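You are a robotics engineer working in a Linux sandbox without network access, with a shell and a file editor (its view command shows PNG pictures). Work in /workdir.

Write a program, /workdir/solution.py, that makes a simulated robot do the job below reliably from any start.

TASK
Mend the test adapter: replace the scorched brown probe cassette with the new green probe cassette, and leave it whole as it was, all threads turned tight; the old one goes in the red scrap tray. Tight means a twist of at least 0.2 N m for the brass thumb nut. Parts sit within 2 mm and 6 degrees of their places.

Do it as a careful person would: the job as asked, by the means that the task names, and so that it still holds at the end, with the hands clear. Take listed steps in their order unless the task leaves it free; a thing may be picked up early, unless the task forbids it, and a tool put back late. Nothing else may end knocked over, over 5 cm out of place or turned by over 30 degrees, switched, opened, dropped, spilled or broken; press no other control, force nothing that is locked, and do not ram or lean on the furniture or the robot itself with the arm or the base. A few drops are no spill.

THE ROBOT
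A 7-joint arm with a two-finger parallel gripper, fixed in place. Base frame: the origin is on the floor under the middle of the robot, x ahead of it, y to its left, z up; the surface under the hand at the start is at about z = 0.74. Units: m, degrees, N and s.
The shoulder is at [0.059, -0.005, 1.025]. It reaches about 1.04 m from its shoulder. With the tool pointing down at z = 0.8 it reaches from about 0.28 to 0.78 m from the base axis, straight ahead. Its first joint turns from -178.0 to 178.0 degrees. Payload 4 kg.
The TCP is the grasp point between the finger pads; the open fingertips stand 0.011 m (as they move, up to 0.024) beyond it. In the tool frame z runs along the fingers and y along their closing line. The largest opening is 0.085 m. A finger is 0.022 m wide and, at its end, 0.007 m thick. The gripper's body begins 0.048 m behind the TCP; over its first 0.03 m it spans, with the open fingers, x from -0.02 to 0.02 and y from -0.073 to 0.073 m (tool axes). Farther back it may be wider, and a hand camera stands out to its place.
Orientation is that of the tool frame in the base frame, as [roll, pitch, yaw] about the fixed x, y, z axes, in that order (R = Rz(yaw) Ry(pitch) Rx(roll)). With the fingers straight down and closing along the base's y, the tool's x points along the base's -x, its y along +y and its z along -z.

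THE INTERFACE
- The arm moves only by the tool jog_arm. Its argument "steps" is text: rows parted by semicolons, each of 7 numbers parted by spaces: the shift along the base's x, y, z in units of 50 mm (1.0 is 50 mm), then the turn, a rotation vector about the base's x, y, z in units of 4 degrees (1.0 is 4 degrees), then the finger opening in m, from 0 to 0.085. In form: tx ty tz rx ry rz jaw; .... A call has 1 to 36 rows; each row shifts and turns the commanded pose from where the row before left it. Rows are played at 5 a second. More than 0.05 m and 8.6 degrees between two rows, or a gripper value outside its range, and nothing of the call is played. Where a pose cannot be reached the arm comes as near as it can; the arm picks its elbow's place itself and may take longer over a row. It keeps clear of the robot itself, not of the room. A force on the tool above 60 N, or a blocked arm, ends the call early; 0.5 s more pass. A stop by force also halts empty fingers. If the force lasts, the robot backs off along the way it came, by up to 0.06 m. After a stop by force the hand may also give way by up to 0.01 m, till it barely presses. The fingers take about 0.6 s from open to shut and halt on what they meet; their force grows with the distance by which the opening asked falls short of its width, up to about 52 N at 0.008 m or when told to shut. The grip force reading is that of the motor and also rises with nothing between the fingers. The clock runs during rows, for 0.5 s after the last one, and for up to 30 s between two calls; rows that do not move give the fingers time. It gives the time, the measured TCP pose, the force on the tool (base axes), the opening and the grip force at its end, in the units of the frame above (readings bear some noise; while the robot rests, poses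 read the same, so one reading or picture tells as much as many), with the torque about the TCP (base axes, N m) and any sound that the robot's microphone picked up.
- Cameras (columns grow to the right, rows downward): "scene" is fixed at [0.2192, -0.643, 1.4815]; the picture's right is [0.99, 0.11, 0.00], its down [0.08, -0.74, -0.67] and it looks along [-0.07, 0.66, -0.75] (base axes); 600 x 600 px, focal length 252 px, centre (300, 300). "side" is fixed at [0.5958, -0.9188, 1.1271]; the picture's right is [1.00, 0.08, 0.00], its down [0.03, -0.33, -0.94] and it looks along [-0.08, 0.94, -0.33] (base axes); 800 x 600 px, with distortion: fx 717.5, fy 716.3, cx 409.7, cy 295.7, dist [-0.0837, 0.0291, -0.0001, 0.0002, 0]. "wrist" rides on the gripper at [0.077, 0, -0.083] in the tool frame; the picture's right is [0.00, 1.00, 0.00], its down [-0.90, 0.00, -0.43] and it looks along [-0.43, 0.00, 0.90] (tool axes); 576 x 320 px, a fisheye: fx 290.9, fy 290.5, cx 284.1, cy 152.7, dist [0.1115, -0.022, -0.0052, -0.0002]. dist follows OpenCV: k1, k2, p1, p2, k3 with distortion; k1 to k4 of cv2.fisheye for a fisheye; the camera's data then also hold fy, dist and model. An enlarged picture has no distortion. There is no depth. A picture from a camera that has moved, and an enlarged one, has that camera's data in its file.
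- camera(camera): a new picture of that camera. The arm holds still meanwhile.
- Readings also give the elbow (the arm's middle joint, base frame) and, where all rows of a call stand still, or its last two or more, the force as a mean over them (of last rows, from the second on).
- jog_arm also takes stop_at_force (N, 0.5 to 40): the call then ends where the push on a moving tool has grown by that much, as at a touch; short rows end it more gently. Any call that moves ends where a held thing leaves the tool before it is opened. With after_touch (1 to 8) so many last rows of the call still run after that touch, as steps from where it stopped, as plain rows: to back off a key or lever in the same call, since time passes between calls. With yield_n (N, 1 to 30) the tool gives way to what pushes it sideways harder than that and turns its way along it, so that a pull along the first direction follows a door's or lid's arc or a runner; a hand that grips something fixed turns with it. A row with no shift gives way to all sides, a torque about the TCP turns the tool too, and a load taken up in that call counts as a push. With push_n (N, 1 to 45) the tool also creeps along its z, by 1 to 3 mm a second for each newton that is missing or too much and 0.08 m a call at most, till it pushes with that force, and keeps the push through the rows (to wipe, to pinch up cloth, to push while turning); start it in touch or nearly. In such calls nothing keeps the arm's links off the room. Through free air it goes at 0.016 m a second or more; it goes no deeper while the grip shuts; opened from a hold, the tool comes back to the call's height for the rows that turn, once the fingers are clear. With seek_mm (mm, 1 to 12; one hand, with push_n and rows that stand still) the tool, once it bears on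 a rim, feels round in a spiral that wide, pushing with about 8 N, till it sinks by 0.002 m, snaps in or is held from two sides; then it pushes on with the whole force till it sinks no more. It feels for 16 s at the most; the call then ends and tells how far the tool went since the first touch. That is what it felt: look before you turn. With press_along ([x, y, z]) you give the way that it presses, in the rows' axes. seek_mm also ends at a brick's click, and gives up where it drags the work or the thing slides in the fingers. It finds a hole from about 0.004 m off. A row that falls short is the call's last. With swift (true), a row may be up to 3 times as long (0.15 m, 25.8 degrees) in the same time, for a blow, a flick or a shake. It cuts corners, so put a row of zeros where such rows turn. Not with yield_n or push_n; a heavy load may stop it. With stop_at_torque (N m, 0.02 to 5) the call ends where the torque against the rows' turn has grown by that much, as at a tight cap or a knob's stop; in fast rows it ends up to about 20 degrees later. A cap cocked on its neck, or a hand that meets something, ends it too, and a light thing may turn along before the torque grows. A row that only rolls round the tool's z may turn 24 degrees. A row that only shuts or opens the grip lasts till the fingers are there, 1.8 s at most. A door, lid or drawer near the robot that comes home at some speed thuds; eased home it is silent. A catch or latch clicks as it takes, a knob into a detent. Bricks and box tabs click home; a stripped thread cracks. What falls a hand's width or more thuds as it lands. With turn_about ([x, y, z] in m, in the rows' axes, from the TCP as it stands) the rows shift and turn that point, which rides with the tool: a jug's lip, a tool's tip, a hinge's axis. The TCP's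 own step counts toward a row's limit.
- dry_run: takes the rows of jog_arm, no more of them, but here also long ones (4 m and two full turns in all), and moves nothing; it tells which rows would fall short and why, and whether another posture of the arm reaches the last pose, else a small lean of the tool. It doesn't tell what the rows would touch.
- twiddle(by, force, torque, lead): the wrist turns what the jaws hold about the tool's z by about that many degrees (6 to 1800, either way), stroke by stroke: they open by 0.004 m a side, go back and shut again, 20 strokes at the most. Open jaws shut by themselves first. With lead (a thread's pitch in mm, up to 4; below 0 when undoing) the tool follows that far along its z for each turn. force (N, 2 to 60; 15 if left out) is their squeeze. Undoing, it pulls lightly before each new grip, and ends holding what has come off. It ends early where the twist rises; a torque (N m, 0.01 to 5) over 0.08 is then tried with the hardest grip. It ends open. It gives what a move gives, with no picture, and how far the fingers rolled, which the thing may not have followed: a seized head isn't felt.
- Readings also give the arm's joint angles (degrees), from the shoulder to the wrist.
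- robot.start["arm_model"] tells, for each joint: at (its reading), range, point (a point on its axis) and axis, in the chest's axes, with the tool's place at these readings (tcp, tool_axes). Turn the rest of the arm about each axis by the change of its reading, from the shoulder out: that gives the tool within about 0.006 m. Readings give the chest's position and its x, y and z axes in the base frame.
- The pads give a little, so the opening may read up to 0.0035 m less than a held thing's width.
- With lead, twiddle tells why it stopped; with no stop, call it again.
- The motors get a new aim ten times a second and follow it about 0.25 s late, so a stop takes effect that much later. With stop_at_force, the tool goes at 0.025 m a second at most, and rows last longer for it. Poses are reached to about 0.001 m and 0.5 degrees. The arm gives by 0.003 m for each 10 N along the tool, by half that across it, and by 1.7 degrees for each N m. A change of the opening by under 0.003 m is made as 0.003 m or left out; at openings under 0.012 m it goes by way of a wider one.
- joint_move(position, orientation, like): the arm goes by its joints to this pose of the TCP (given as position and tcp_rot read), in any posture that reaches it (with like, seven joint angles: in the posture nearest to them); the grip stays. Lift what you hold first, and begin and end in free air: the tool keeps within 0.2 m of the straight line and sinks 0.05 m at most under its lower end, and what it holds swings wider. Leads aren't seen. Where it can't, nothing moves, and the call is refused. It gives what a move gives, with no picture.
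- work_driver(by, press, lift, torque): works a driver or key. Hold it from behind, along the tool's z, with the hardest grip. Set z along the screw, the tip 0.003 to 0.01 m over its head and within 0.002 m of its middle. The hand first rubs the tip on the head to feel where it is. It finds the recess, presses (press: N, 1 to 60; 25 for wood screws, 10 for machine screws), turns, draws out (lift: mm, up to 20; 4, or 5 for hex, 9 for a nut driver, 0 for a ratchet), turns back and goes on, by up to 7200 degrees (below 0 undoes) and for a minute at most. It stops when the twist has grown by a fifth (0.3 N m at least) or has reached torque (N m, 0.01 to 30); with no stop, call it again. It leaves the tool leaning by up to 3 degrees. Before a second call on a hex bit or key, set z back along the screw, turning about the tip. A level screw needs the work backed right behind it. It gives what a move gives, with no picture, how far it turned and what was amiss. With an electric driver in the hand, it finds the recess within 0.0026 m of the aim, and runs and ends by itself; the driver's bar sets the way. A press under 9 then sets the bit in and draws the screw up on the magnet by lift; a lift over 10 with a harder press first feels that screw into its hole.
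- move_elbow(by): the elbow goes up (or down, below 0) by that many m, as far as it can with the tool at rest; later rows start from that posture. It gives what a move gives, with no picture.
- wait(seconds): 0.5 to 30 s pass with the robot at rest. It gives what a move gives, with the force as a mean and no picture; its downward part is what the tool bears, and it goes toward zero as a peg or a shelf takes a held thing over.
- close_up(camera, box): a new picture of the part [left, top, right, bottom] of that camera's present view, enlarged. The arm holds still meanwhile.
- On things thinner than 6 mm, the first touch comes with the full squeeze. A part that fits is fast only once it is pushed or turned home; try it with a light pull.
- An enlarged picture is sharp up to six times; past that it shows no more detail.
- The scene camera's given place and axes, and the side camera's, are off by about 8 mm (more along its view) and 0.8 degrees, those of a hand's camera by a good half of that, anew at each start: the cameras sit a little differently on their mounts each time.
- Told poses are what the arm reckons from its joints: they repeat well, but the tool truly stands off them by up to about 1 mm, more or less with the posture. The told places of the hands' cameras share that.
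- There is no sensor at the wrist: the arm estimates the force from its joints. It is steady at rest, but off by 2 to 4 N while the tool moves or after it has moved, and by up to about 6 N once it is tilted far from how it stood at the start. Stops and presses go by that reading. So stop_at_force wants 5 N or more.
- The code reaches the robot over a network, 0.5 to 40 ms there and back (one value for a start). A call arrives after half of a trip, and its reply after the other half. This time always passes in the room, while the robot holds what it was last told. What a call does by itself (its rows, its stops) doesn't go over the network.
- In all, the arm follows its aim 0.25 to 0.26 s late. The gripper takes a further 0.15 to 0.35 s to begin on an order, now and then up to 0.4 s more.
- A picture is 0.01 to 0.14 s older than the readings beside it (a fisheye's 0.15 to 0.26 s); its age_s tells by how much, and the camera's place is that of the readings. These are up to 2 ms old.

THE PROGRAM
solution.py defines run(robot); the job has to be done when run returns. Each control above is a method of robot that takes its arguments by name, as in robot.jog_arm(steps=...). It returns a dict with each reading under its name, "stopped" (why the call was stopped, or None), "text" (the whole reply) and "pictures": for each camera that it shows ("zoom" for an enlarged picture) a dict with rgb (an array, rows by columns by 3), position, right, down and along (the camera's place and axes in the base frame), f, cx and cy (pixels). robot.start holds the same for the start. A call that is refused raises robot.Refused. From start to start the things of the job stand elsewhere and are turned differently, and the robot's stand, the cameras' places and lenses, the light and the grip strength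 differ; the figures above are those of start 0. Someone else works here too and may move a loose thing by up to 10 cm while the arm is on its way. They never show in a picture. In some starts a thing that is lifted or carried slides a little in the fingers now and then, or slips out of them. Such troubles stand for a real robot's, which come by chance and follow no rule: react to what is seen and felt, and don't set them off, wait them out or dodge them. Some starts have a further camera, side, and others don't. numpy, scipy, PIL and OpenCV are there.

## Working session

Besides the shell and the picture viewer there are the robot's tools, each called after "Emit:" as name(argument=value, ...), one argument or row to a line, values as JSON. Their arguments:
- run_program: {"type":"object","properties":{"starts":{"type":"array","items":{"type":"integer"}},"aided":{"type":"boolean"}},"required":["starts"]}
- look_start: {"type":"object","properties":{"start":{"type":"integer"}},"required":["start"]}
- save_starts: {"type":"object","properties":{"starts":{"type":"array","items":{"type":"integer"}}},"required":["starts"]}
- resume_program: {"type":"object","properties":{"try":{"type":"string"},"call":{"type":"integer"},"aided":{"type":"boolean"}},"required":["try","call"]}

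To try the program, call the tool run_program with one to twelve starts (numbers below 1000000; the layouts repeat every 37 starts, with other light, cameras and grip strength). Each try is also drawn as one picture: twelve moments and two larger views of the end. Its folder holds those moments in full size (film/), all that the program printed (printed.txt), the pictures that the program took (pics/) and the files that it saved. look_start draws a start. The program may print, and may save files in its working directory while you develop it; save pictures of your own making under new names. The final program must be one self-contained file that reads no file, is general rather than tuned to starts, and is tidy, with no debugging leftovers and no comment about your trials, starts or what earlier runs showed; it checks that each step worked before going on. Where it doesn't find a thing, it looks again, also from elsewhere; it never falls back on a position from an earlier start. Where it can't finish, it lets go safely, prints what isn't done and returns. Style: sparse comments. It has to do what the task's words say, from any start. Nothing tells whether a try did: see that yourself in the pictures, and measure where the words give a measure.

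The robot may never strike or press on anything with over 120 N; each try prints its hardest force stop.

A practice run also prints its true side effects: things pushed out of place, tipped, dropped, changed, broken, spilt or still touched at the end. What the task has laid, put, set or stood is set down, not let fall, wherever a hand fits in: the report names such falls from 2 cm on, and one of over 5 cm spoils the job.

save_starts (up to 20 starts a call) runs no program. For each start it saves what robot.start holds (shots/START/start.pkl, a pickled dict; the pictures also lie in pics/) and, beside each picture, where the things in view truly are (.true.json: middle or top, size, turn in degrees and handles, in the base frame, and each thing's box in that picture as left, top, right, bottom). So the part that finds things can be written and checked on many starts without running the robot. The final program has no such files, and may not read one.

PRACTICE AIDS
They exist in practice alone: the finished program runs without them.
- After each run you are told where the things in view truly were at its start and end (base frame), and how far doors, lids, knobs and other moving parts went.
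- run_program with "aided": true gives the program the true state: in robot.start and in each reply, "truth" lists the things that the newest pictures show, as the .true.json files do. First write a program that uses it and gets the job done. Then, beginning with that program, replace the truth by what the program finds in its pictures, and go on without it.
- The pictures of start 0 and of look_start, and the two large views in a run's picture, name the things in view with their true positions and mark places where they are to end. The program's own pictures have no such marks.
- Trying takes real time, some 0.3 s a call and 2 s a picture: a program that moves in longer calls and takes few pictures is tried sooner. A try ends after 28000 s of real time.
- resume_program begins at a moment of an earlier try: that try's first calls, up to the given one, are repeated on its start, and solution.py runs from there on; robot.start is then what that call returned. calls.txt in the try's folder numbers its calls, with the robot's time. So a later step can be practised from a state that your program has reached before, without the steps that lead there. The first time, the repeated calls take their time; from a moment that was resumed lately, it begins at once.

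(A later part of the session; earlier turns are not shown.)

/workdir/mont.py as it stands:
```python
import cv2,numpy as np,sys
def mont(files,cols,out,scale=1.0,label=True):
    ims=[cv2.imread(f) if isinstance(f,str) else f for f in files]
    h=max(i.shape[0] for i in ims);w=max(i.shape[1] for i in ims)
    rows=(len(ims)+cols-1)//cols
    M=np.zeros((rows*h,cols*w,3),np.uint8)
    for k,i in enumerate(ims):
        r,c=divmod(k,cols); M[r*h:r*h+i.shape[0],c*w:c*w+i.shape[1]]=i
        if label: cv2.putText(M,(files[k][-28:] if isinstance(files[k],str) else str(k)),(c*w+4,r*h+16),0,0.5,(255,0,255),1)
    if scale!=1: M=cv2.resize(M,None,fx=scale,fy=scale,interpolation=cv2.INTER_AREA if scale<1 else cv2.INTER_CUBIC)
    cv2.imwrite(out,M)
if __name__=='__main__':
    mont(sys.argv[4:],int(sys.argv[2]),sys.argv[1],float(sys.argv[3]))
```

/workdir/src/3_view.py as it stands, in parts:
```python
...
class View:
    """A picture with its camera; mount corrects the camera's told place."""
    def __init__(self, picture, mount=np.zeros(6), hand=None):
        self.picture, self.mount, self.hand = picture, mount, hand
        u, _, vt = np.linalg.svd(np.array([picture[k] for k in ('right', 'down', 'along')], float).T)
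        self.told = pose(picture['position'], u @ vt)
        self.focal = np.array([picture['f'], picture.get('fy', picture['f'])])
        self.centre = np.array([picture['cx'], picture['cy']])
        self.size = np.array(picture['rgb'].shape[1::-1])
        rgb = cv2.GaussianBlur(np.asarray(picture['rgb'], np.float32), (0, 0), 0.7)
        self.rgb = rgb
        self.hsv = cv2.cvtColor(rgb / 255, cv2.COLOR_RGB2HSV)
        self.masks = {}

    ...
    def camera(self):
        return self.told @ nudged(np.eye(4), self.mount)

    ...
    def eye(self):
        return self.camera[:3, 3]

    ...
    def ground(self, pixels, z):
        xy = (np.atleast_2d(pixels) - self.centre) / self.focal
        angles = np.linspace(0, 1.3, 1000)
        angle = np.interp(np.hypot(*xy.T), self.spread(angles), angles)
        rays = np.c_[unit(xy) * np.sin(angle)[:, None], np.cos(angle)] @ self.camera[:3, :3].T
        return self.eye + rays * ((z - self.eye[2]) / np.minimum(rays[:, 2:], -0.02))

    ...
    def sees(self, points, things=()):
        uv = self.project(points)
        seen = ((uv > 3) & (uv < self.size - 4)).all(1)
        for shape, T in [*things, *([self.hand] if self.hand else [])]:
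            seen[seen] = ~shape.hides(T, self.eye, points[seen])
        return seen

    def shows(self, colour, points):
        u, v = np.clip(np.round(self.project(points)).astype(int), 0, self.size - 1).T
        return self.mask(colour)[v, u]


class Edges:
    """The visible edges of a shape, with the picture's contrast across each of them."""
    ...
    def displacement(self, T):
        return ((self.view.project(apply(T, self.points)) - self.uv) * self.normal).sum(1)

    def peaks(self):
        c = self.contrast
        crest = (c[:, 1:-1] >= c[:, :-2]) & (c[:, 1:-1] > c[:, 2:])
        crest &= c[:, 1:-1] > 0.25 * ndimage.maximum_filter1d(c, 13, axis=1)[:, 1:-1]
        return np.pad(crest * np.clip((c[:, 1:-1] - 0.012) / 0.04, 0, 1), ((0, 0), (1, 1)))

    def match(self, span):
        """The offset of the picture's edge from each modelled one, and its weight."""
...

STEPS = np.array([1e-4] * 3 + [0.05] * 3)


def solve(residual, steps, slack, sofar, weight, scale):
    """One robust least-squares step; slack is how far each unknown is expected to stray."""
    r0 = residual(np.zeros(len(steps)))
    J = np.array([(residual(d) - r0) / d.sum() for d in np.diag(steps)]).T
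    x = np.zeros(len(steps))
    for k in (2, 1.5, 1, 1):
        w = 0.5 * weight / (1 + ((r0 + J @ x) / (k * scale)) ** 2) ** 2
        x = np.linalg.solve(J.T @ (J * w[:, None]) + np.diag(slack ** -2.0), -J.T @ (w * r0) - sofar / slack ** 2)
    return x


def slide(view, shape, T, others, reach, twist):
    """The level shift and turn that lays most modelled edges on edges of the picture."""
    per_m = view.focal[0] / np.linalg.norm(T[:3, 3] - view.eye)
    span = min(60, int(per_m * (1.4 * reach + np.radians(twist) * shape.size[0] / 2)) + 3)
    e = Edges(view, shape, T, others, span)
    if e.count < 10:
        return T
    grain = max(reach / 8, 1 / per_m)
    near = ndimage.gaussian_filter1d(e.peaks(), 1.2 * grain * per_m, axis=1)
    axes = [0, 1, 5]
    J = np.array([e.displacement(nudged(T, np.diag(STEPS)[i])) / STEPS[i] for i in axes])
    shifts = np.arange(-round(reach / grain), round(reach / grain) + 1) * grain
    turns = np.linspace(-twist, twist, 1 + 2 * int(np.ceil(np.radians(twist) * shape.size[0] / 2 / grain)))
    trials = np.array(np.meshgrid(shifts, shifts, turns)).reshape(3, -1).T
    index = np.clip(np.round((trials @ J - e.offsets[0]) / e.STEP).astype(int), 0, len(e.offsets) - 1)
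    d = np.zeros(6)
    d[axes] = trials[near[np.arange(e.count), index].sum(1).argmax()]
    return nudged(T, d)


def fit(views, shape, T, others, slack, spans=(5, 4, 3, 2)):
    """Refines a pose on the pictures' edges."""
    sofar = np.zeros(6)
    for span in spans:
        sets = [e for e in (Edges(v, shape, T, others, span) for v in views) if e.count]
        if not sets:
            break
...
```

View /workdir/tmp/a.png

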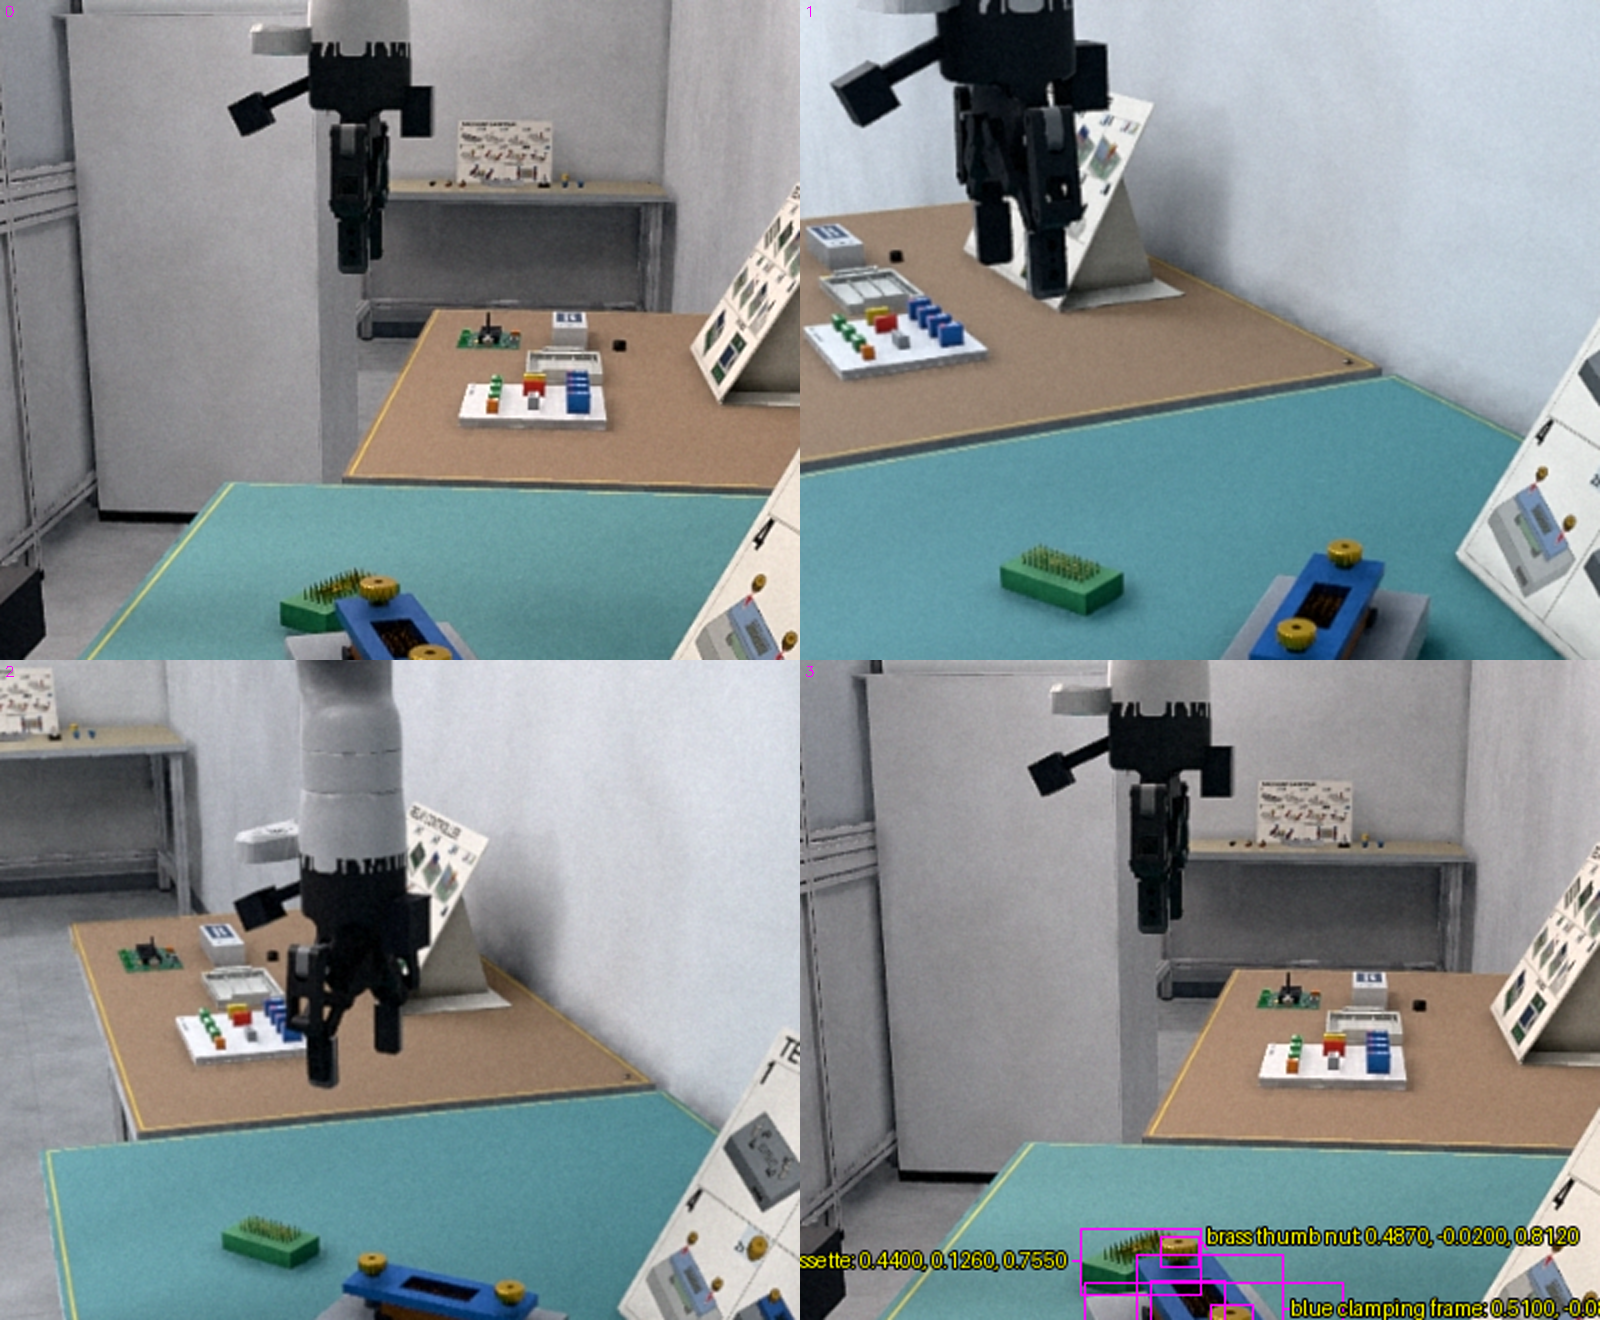

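```bash
cd /workdir; cat > src/1_head.py <<'E'
"""Replace the probe cassette of the test adapter.

The parts are found by their colours and measured by fitting their shapes to the edges in the wrist camera's
pictures. A pose is a 4 x 4 matrix in the base frame; a thing's origin is the middle of its underside.
"""
from functools import cached_property, partial
from itertools import chain, product

import cv2
import numpy as np
from scipy import ndimage
from scipy.spatial.transform import Rotation

TABLE = 0.74
X, Y, Z = np.eye(3)

# Heights over the adapter's foot, and the studs' distance from its middle.
DECK, FRAME_SEAT, NUT_SEAT, STUD_TIP, STUD_X = 0.034, 0.054, 0.064, 0.075, 0.066
THREAD, PITCH, TIGHT = 0.006, 0.001, 0.36


class Trouble(Exception):
    """A step did not work out."""


# ---------------------------------------------------------------- poses

def turn(vector):
    return cv2.Rodrigues(np.radians(np.asarray(vector, float)))[0]


def rotvec(R):
    return Rotation.from_matrix(R).as_rotvec(degrees=True)


def pose(p=(0, 0, 0), R=None):
    T = np.eye(4)
    T[:3, 3] = p
    if R is not None:
        T[:3, :3] = R
    return T


def apply(T, points):
    return np.asarray(points) @ T[:3, :3].T + T[:3, 3]


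def shifted(T, by):
    return pose(T[:3, 3] + by, T[:3, :3])


def at_height(T, z):
    return pose(at(T[:3, 3], z), T[:3, :3])


def nudged(T, d):
    return T @ pose(d[:3], turn(d[3:6]))


def swung(T, vector, about):
    R = turn(vector)
    return pose(about + R @ (T[:3, 3] - about), R @ T[:3, :3])


def inv(T):
    return np.linalg.inv(T)


def unit(v):
    return v / (np.linalg.norm(v, axis=-1, keepdims=True) + 1e-12)


def wrap(angle, period=360):
    return (angle + period / 2) % period - period / 2


def heading(angle):
    return turn(angle * Z) @ X


def between(a, b):
    return np.degrees(np.arccos(np.clip(a @ b, -1, 1)))


def yaw_of(T):
    return np.degrees(np.arctan2(T[1, 0], T[0, 0]))


def tilt_of(T):
    return between(T[:3, 2], Z)


def flat(p, yaw):
    return pose(p, turn(yaw * Z))


def at(p, z):
    return np.array([p[0], p[1], z])


def apart(A, B):
    return np.linalg.norm(A[:3, 3] - B[:3, 3])


def aside(A, B):
    return np.linalg.norm(A[:2, 3] - B[:2, 3])


def turned(A, B):
    return np.linalg.norm(rotvec(A[:3, :3] @ B[:3, :3].T))


def axes(y, z):
    """The rotation with this y axis, and its z axis as near to z as that allows."""
    x = unit(np.cross(y, z))
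    return np.c_[x, y, np.cross(x, y)]

E
cat > src/2_shapes.py <<'E'

# ---------------------------------------------------------------- shapes

class Shape:
    """Solids that hide and obstruct, edges to fit, and spots that show the colour.

    An edge point holds its place, tangent, outward direction, rounding, and whether it shows off the outline too.
    A thing is gripped across its y axis at the height `waist`, with the fingertips `bite` beyond that.
    """

    def __init__(self, colour=None, size=None, waist=0.0, bite=0.0):
        self.colour, self.size, self.waist, self.bite = colour, size, waist, bite
        self.solids, self.edges, self.spots = [], np.zeros((0, 11)), np.zeros((0, 3))

    def edge(self, points, tangents, outward, radius, crease):
        rows = np.zeros((len(points), 11))
        rows[:, :3], rows[:, 3:6], rows[:, 6:9], rows[:, 9:] = points, tangents, outward, (radius, crease)
        self.edges = np.r_[self.edges, rows]

    def line(self, a, b, outward=0, radius=0.0, step=0.002, crease=False):
        a, b = np.array(a), np.array(b)
        n = max(2, round(np.linalg.norm(b - a) / step))
        self.edge(a + np.outer((np.arange(n) + 0.5) / n, b - a), unit(b - a), outward, radius, crease)

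    def ring(self, x, z, radius, n, facing=0):
        out = np.array([heading(360 * i / n) for i in range(n)])
        self.edge((x, 0, z) + radius * out, np.cross(Z, out), unit(out + facing * Z) * abs(facing), 0, False)

    def block(self, lo, hi, fillet=0.0):
        lo, hi = np.minimum(lo, hi), np.maximum(lo, hi)
        self.solids.append((False, (lo + hi) / 2, (hi - lo) / 2, 0.0003 + 0.35 * fillet))

    def outline(self, lo, hi, fillet=0.0, step=0.003):
        middle, half = np.add(lo, hi) / 2, np.subtract(hi, lo) / 2 - fillet
        for (a, b, c), s, t in product(((X, Y, Z), (Y, Z, X), (Z, X, Y)), (-1, 1), (-1, 1)):
            side = s * b + t * c
            self.line(middle + half * (side - a), middle + half * (side + a), unit(side), fillet, step, fillet < 0.002)

    def post(self, x, z0, z1, radius, flanks=True):
        self.solids.append((True, np.array([x, 0, (z0 + z1) / 2]), np.array([radius, radius, (z1 - z0) / 2]), 0.0003))
        for a, b in ((z0, z1), (z1, z0)) if flanks else ():
            self.line((x, 0, a), (x, 0, b), radius=radius)

    def paint(self, xs, ys, zs):
        self.spots = np.r_[self.spots, list(product(xs, ys, zs))]

    def add(self, other, offset):
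        self.solids += [(is_round, middle + offset, half, slack) for is_round, middle, half, slack in other.solids]
        self.edges = np.r_[self.edges, other.edges + np.r_[offset, np.zeros(8)]]

    @cached_property
    def hull(self):
        corners = np.array(list(product((-1, 1), repeat=3)))
        rims = np.array([heading(a) + k * Z for a in range(0, 360, 30) for k in (-1, 1)])
        return np.vstack([middle + half * (rims if is_round else corners) for is_round, middle, half, _ in self.solids]
                         + [self.edges[::2, :3]])

    def lowest(self, T):
        return apply(T, self.hull)[:, 2].min()

    def resting(self, R, p, level):
        """The pose turned by R with its middle over p and its lowest point on the level."""
        T = pose(at(p, 0) - R @ Z * self.size[2] / 2, R)
        return shifted(T, (level - self.lowest(T)) * Z)

    def hides(self, T, eye, points):
        local = inv(T)
        start = apply(local, eye)
        ray = apply(local, points) - start + 1e-12
        hidden = np.zeros(len(points), bool)
        for is_round, middle, half, slack in self.solids:
            o, h = start - middle, half - slack
            ends = np.array([(-h - o) / ray, (h - o) / ray])
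            enter, leave = ends.min(0).max(1), ends.max(0).min(1)
            if is_round:
                a, b = (ray[:, :2] ** 2).sum(1), ray[:, :2] @ o[:2]
                root = np.sqrt(np.maximum(b * b - a * (o[:2] @ o[:2] - h[0] ** 2), 0))
                enter, leave = np.maximum(enter, (-b - root) / a), np.minimum(leave, (-b + root) / a)
            hidden |= (enter < leave) & (enter < 1) & (leave > 0)
        return hidden

    def distance(self, T, points):
        local = apply(inv(T), points)
        nearest = np.full(len(local), np.inf)
        for is_round, middle, half, _ in self.solids:
            out = np.abs(local - middle) - half
            if is_round:
                out = np.c_[np.hypot(*(local - middle).T[:2]) - half[0], out[:, 2]]
            nearest = np.minimum(nearest, np.linalg.norm(np.maximum(out, 0), axis=1) + np.minimum(out.max(1), 0))
        return nearest

    def gap(self, T, other, other_T):
        return min(self.distance(T, apply(other_T, other.hull)).min(),
                   other.distance(other_T, apply(T, self.hull)).min())


def frame_shape():
    s = Shape('blue', (0.164, 0.054, 0.010), 0.005, 0.003)
    s.outline((-0.082, -0.027, 0), (0.082, 0.027, 0.010))
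    s.outline((-0.034, -0.014, 0), (0.034, 0.014, 0.010))
    for k in (-1, 1):
        s.block((-0.082, k * 0.014, 0), (0.082, k * 0.027, 0.010))
        s.block((k * 0.034, -0.027, 0), (k * 0.082, 0.027, 0.010))
        s.ring(k * STUD_X, 0.010, 0.0033, 12)
    s.paint(np.linspace(-0.076, 0.076, 14), (-0.021, 0.021), (0.010,))
    s.paint((-0.045, 0.045), (-0.008, 0, 0.008), (0.010,))
    return s


def cassette_shape(colour):
    s = Shape(colour, (0.090, 0.048, 0.020), 0.012, 0.006)
    s.block((-0.045, -0.024, 0), (0.045, 0.024, 0.020), 0.0013)
    s.outline((-0.045, -0.024, 0), (0.045, 0.024, 0.020), 0.0013, 0.0025)
    s.block((-0.029, -0.011, 0.019), (0.029, 0.011, 0.031))
    s.paint(np.linspace(-0.040, 0.040, 9), (-0.020, 0.020), (0.020,))
    s.paint((-0.040, 0.040), (-0.01, 0, 0.01), (0.020,))
    return s


def nut_shape(face=0.0118, head=0.0125, collar=0.0065, bore=0.0031):
    s = Shape('brass', (0.025, 0.025, 0.016), 0.011, 0.008)
    s.post(0, 0.007, 0.015, head)
    s.post(0, 0.006, 0.016, face, False)
    s.post(0, 0, 0.006, collar)
    for z, radius, n in ((0.016, face, 36), (0.006, face, 36), (0.016, bore, 24), (0, bore, 24), (0, collar, 24)):
        s.ring(0, z, radius, n)
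    s.paint((-0.006, 0, 0.006), (-0.006, 0.006), (0.006, 0.016))
    s.paint((-0.005, 0.005), (0,), (0,))
    return s


def adapter_shape():
    s = Shape('grey', (0.200, 0.120, DECK))
    s.block((-0.1, -0.06, 0), (0.1, 0.06, DECK), 0.003)
    s.outline((-0.1, -0.06, 0), (0.1, 0.06, DECK), 0.003, 0.005)
    for i in (-1, 1):
        s.post(i * STUD_X, DECK, FRAME_SEAT, 0.008)
        s.ring(i * STUD_X, FRAME_SEAT, 0.008, 16)
        s.post(i * STUD_X, FRAME_SEAT, STUD_TIP, 0.003, False)
    x0, x1, x2, y0, y1, y2, high, chamfer = 0.0333, 0.0453, 0.0503, 0.0123, 0.0243, 0.0293, DECK + 0.008, 0.002
    for i, j in product((-1, 1), repeat=2):
        m = np.array([i, j, 1])
        for z, inset in ((high - chamfer, 0), (high, chamfer)):
            s.block(m * (x0, y1 + inset, DECK), m * (x2, y2, z))
            s.block(m * (x1 + inset, y0, DECK), m * (x2, y2, z))
        for z, up, inset in ((DECK, -Z, 0), (high, Z, chamfer)):
            s.line(m * (x0, y2, z), m * (x2, y2, z), unit(j * Y + up))
            s.line(m * (x2, y0, z), m * (x2, y1, z), unit(i * X + up))
            s.line(m * (x0, y1 + inset, z), m * (x0, y2, z), unit(-i * X + up))
            s.line(m * (x1 + inset, y0, z), m * (x2, y0, z), unit(-j * Y + up))
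        s.line(m * (x0, y1, DECK), m * (x1 - 0.003, y1, DECK), unit(-j * Y - Z))
        s.line(m * (x1, y0, DECK), m * (x1, y1 - 0.003, DECK), unit(-i * X - Z))
    s.paint(np.linspace(-0.09, 0.09, 10), (-0.052, -0.04, 0.04, 0.052), (DECK,))
    return s


def tray_shape(hx=0.075, hy=0.055, h=0.030, fillet=0.002):
    s = Shape('red', (0.150, 0.110, 0.030))
    s.block((-hx, -hy, 0), (hx, hy, 0.004), fillet)
    for k in (-1, 1):
        s.block((-hx, k * (hy - 0.004), 0), (hx, k * hy, h), fillet)
        s.block((k * (hx - 0.004), -hy, 0), (k * hx, hy, h), fillet)
    s.outline((-hx, -hy, 0), (hx, hy, h), fillet, 0.004)
    s.paint(np.linspace(-0.06, 0.06, 7), np.linspace(-0.04, 0.04, 5), (0.004,))
    return s


def fingertip(opening):
    """How far the fingertips stand beyond the TCP; they swing on links."""
    return 0.0105 + np.sqrt(0.05715 ** 2 - (opening / 2 - 0.0049) ** 2) - 0.043


def hand_shape(opening, margin=0.0, whole=True):
    s, y, tip, m = Shape(), opening / 2, fingertip(opening), margin
    for k in (-1, 1):
        s.block((-0.011 - m, k * (y - m), tip - 0.040), (0.011 + m, k * (y + 0.007 + m), tip + m))
        s.block((-0.011 - m, k * y, tip - 0.045), (0.011 + m, k * (y + 0.014 + m), tip - 0.012))
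        s.block((-0.019 - m, k * (y + 0.001), tip - 0.070), (0.019 + m, k * (y + 0.031 + m), tip - 0.038))
    s.block((-0.020, -y - 0.031, -0.100), (0.020, y + 0.031, -0.050))
    s.block((-0.038, -0.045, -0.200), (0.038, 0.045, -0.065))
    if whole:
        s.block((0.058, -0.02, -0.190), (0.100, 0.02, -0.080))
        s.block((-0.066, -0.02, -0.135), (-0.030, 0.02, -0.088))
        s.post(0, -0.350, -0.150, 0.048, False)
    return s


NUTS = ('nut1', 'nut2')
SHAPES = {'adapter': adapter_shape(), 'frame': frame_shape(), 'old': cassette_shape('brown'),
          'new': cassette_shape('green'), 'nut1': nut_shape(), 'nut2': nut_shape(), 'tray': tray_shape()}
SEATS = {'old': pose(DECK * Z), 'new': pose(DECK * Z), 'frame': pose(FRAME_SEAT * Z),
         'nut1': pose((STUD_X, 0, NUT_SEAT)), 'nut2': pose((-STUD_X, 0, NUT_SEAT))}


def assembly_shape():
    s = Shape('blue', SHAPES['adapter'].size)
    s.add(SHAPES['adapter'], np.zeros(3))
    for name in ('frame', *NUTS):
        s.add(SHAPES[name], SEATS[name][:3, 3])
    s.block((-0.045, -0.024, DECK), (0.045, 0.024, FRAME_SEAT))
    s.spots = apply(SEATS['frame'], SHAPES['frame'].spots)
    return s

E
python3 - <<'E'
s=open('/workdir/src/3_view.py').read()
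a=s.index('STEPS = np.array')
s=s[:a]+'''STEPS = np.array([1e-4] * 3 + [0.05] * 3)

# How far a pose is expected to stray along and about its own axes.
FREE = np.array([0.01, 0.01, 0.01, 10, 10, 10])
LEVEL = np.array([0.005, 0.005, 1e-5, 0.001, 0.001, 3])
FIXED = np.array([0.0005, 0.0005, 1e-5, 0.001, 0.001, 0.3])
AXIAL = np.array([0.0001, 0.0001, 0.003, 0.1, 0.1, 0.1])


def solve(residual, steps, slack, sofar, weight, scale):
    """One robust least-squares step."""
    r0 = residual(np.zeros(len(steps)))
    J = np.array([(residual(d) - r0) / d.sum() for d in np.diag(steps)]).T
    x = np.zeros(len(steps))
    for k in (2, 1.5, 1, 1):
        w = 0.5 * weight / (1 + ((r0 + J @ x) / (k * scale)) ** 2) ** 2
        x = np.linalg.solve(J.T @ (J * w[:, None]) + np.diag(slack ** -2.0), -J.T @ (w * r0) - sofar / slack ** 2)
    return x


def slide(view, shape, T, others, reach):
    """The level shift and turn that lays most modelled edges on edges of the picture."""
    per_m = view.focal[0] / np.linalg.norm(T[:3, 3] - view.eye)
    e = Edges(view, shape, T, others, min(80, int(2 * reach * per_m) + 3))
    if e.count < 10:
        return T

    def moved(d):
        return shifted(swung(T, np.degrees(2 * d[2] / shape.size[0]) * Z, T[:3, 3]), (d[0], d[1], 0))

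    grain = max(reach / 9, 1 / per_m)
    near = ndimage.gaussian_filter1d(e.peaks(), 1.2 * grain * per_m, axis=1)
    J = np.array([e.displacement(moved(d)) / 1e-4 for d in 1e-4 * np.eye(3)])
    shifts = np.arange(-round(reach / grain), round(reach / grain) + 1) * grain
    turns = shifts[np.abs(shifts) <= min(0.7 * reach, 0.1 * abs(shape.size[0] - shape.size[1]) + 1e-9)]
    trials = np.array(np.meshgrid(shifts, shifts, turns)).reshape(3, -1).T
    index = np.clip(np.round((trials @ J - e.offsets[0]) / e.STEP).astype(int), 0, len(e.offsets) - 1)
    merit = near[np.arange(e.count), index].sum(1) * (1 - 0.03 * np.linalg.norm(trials, axis=1) / reach)
    return moved(trials[merit.argmax()])


def fit(views, shape, T, others, slack, spans=(6, 4, 3, 2)):
    """Refines a pose on the pictures' edges."""
    sofar = np.zeros(6)
    for span in spans:
        sets = [e for e in (Edges(v, shape, T, others, span) for v in views) if e.count]
        if not sets:
            break
        offset, weight = np.concatenate([e.match(span) for e in sets], axis=1)
        d = solve(lambda d: np.concatenate([e.displacement(nudged(T, d)) for e in sets]) - offset,
                  STEPS, slack, sofar, weight, 0.4 * span)
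        T, sofar = nudged(T, d), sofar + d
    return T


def agreement(view, shape, T, others):
    """How well the picture bears the pose out, up to 1: the share of edges found, less any lack of colour."""
    e = Edges(view, shape, T, others, 2)
    if e.count < max(15, 0.1 * len(shape.edges)):
        return 0.0
    offset, weight = e.match(2)
    spots = apply(T, shape.spots)
    spots = spots[view.sees(spots, [(shape, T), *others])]
    colour = view.shows(shape.colour, spots).mean() if len(spots) else 0.5
    return np.mean((np.abs(offset) < 1.3) & (weight > 0.2)) - max(0, 0.5 - colour)


def best_fit(views, shape, guesses, others, slack, reach, enough=0.85):
    """The best agreement that one of the guesses comes to, and its pose."""
    best = (-1.0, None)
    for T in guesses:
        T = fit(views, shape, slide(views[0], shape, T, others, reach) if reach else T, others, slack)
        score = np.mean([agreement(view, shape, T, others) for view in views])
        if score > best[0]:
            best = (score, T)
        if score >= enough:
            break
    return best


def footprint(view, outline, z):
    """The pose, length and width of the rectangle round an outline that lies at the height z."""
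    (x, y), (a, b), yaw = cv2.minAreaRect((view.ground(outline, z)[:, :2] * 1000).astype(np.float32))
    return flat((x / 1000, y / 1000, z), yaw + 90 * (a < b)), max(a, b) / 1000, min(a, b) / 1000


def find_mount(views, shape, seeming, T):
    """The wrist camera's mount and the shape's pose on the table that explain all the views."""
    slack = np.r_[LEVEL * (4, 4, 1, 1, 1, 4), [0.008] * 3, [0.8] * 3]
    sofar = np.r_[np.zeros(6), views[0].mount]
    for scales in ((100, 30, 10, 3), (1.5,), (0.8,), (0.8,)):
        sets = [Edges(view, shape, S, [], 3) for view, S in zip(views, seeming)]
        offset, weight = np.concatenate([e.match(3) for e in sets], axis=1)

        def residual(d):
            for view in views:
                view.mount = sofar[6:] + d[6:]
            return np.concatenate([e.displacement(nudged(T, d)) for e in sets]) - offset

        for scale in scales:
            d = solve(residual, np.r_[STEPS, STEPS], slack, sofar, weight, scale)
            T, sofar = nudged(T, d), sofar + d
        residual(np.zeros(12))
        seeming = [fit([view], shape, T, [], FREE, (4, 3)) for view in views]
    return sofar[6:], T

'''
s=s.replace('''    def shows(self, colour, points):''','''    def outlines(self, *colours):
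        mask = np.any([self.mask(colour) for colour in colours], axis=0).astype(np.uint8)
        for step, size in ((cv2.MORPH_CLOSE, 3), (cv2.MORPH_OPEN, 3), (cv2.MORPH_CLOSE, 7)):
            mask = cv2.morphologyEx(mask, step, np.ones((size, size), np.uint8))
        contours = cv2.findContours(mask, cv2.RETR_LIST, cv2.CHAIN_APPROX_NONE)[0]
        return [c[:, 0].astype(float) for c in contours if cv2.contourArea(c, True) < -20]

    def shows(self, colour, points):''')
s=s.replace("return self.told @ nudged(np.eye(4), self.mount)","return nudged(self.told, self.mount)")
s=s.replace("""        self.rgb = rgb
""","").replace("rgb = cv2.GaussianBlur(np","self.rgb = cv2.GaussianBlur(np").replace("cv2.cvtColor(rgb / 255","cv2.cvtColor(self.rgb / 255")
open('/workdir/src/3_view.py','w').write(s)
E
cat > tmp/nutev.py <<'E'
import sys; sys.path.insert(0,'/workdir')
from dev import *
import time
G=pickle.load(open('tmp/ba.pkl','rb'))
D=[]
for run,o in (('008_start0',0),('008_start1',5)):
    S=pickle.load(open(f'runs/{run}/shots.pkl','rb'))
    mk=lambda s,m:View(s['pic'],m,(hand_shape(s['w'],0.0015,False),pose(s['p'],s['R'])))
    cal=[s for s in S if s['tag']=='cal']; A=assembly_shape()
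    for idx in ([0,2,4,5],[1,2,3],range(8)):
        t=time.time(); V=[mk(cal[i],np.zeros(6)) for i in idx]; seem=[]
        for v in V:
            ol=max(v.outlines('blue'),key=len)
            gs=[shifted(footprint(v,ol,TABLE+NUT_SEAT+dz)[0],-NUT_SEAT*Z) for dz in (0,.005,-.005,.01,-.01,.015,-.015)]
            sc,T=best_fit([v],A,gs,[],FREE,0.015,0.75); seem.append(T); print(round(sc,2),end=' ')
        T0=flat(at(seem[0][:3,3],TABLE),yaw_of(seem[0]))
        seem=[T if T[:3,0]@T0[:3,0]>0 else T@flat((0,0,0),180) for T in seem]
        m,T=find_mount(V,A,seem,T0); print(m*[1e3,1e3,1e3,1,1,1],T[:3,3],round(yaw_of(T),2),[round(agreement(v,A,T,[]),2) for v in V],round(time.time()-t,1))
    g=G[o+2]
    for s in S:
        if s['tag'] in('nutorb',): D.append((mk(s,m),None,run))
    for s in S:
        if s['tag'] in('cal','nut'):
            for n in NUTS: D.append((mk(s,m),T@SEATS[n],run))
for kw in [{},dict(face=.0115),dict(face=.012),dict(face=.0122)]:
    sh=nut_shape(**kw); out=[]
    for v,T,run in D:
        if T is None:
            T=G[2 if run[-1]=='0' else 7]['P']['nut1']; T=flat(at(T[:3,3],TABLE),0); T=fit([d[0] for d in D if d[1] is None and d[2]==run],sh,T,[],LEVEL)
        if agreement(v,sh,T,[])<0.2: continue
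        a=fit([v],sh,T,[],LEVEL); b=fit([v],sh,T,[],np.array([.01,.01,.01,.01,.01,.01])); c=fit([v],sh,T,[],AXIAL); f=fit([v],sh,T,[],FREE)
        out.append([apart(a,T)*1e3,(b[2,3]-T[2,3])*1e3,(c[2,3]-T[2,3])*1e3,tilt_of(f),agreement(v,sh,a,[])])
    out=np.array(out); print(kw,len(out),'mean',out.mean(0),'sd',out.std(0),'min',out.min(0),'max',out.max(0))
E
python3 tmp/nutev.py
```

```text
0.84 0.81 0.88 0.85 [ 1.3029  5.0829 -4.4837 -0.0018 -0.4342  0.4263] [ 0.5109 -0.0809  0.74  ] 109.71 [np.float64(0.83), np.float64(0.81), np.float64(0.87), np.float64(0.86)] 0.9
0.87 0.81 0.84 [ 0.8712  5.0083 -4.7423 -0.0046 -0.2616  0.0033] [ 0.5109 -0.0809  0.74  ] 110.16 [np.float64(0.89), np.float64(0.83), np.float64(0.83)] 0.6
0.84 0.87 0.81 0.84 0.88 0.85 0.85 0.96 [ 1.0269  4.5346 -4.6694 -0.1391 -0.3727  0.3963] [ 0.5108 -0.0809  0.74  ] 109.74 [np.float64(0.83), np.float64(0.88), np.float64(0.83), np.float64(0.84), np.float64(0.87), np.float64(0.85), np.float64(0.79), np.float64(0.9)] 2.1
0.87 0.9 0.84 0.86 [ 3.3797  2.7139 13.0143  0.5024  0.574  -0.1082] [ 0.6267 -0.0171  0.74  ] 44.41 [np.float64(0.86), np.float64(0.9), np.float64(0.84), np.float64(0.86)] 1.3
0.81 0.9 0.87 [ 3.7612  2.3441 12.8973  0.4109  0.4048  0.2016] [ 0.6268 -0.0171  0.74  ] 44.04 [np.float64(0.81), np.float64(0.9), np.float64(0.87)] 0.9
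0.87 0.81 0.9 0.87 0.84 0.86 0.85 0.96 [ 3.3081  2.2391 12.8778  0.3773  0.6585 -0.4221] [ 0.6267 -0.0171  0.74  ] 44.73 [np.float64(0.85), np.float64(0.81), np.float64(0.9), np.float64(0.85), np.float64(0.84), np.float64(0.85), np.float64(0.81), np.float64(0.9)] 2.5
{} 42 mean [0.2563 2.3083 0.1934 1.7896 0.77  ] sd [0.1674 2.4474 0.7509 1.2092 0.1347] min [ 0.0196 -0.256  -0.7274  0.1836  0.4091] max [0.751  9.0902 2.916  4.7926 0.9342]
{'face': 0.0115} 42 mean [0.3014 5.4109 0.2612 1.6441 0.6945] sd [0.2198 3.3053 0.7367 1.236  0.1595] min [ 0.0462  1.302  -0.7618  0.1129  0.3529] max [ 1.0621 13.5214  2.9502  4.2199  0.9306]
{'face': 0.012} 42 mean [0.2557 0.3016 0.0226 3.1341 0.7658] sd [0.1519 2.1788 0.6711 1.9416 0.1315] min [ 0.0183 -3.4657 -0.9607  0.218   0.2949] max [0.5487 5.3552 2.1189 6.8629 0.9518]
{'face': 0.0122} 42 mean [ 0.2744 -1.6895 -0.213   3.9963  0.7328] sd [0.1679 2.2844 0.5657 3.9431 0.142 ] min [ 0.0131 -5.3634 -1.3259  0.1214  0.2024] max [ 0.6356  3.8352  1.4106 14.4298  0.9565]
```

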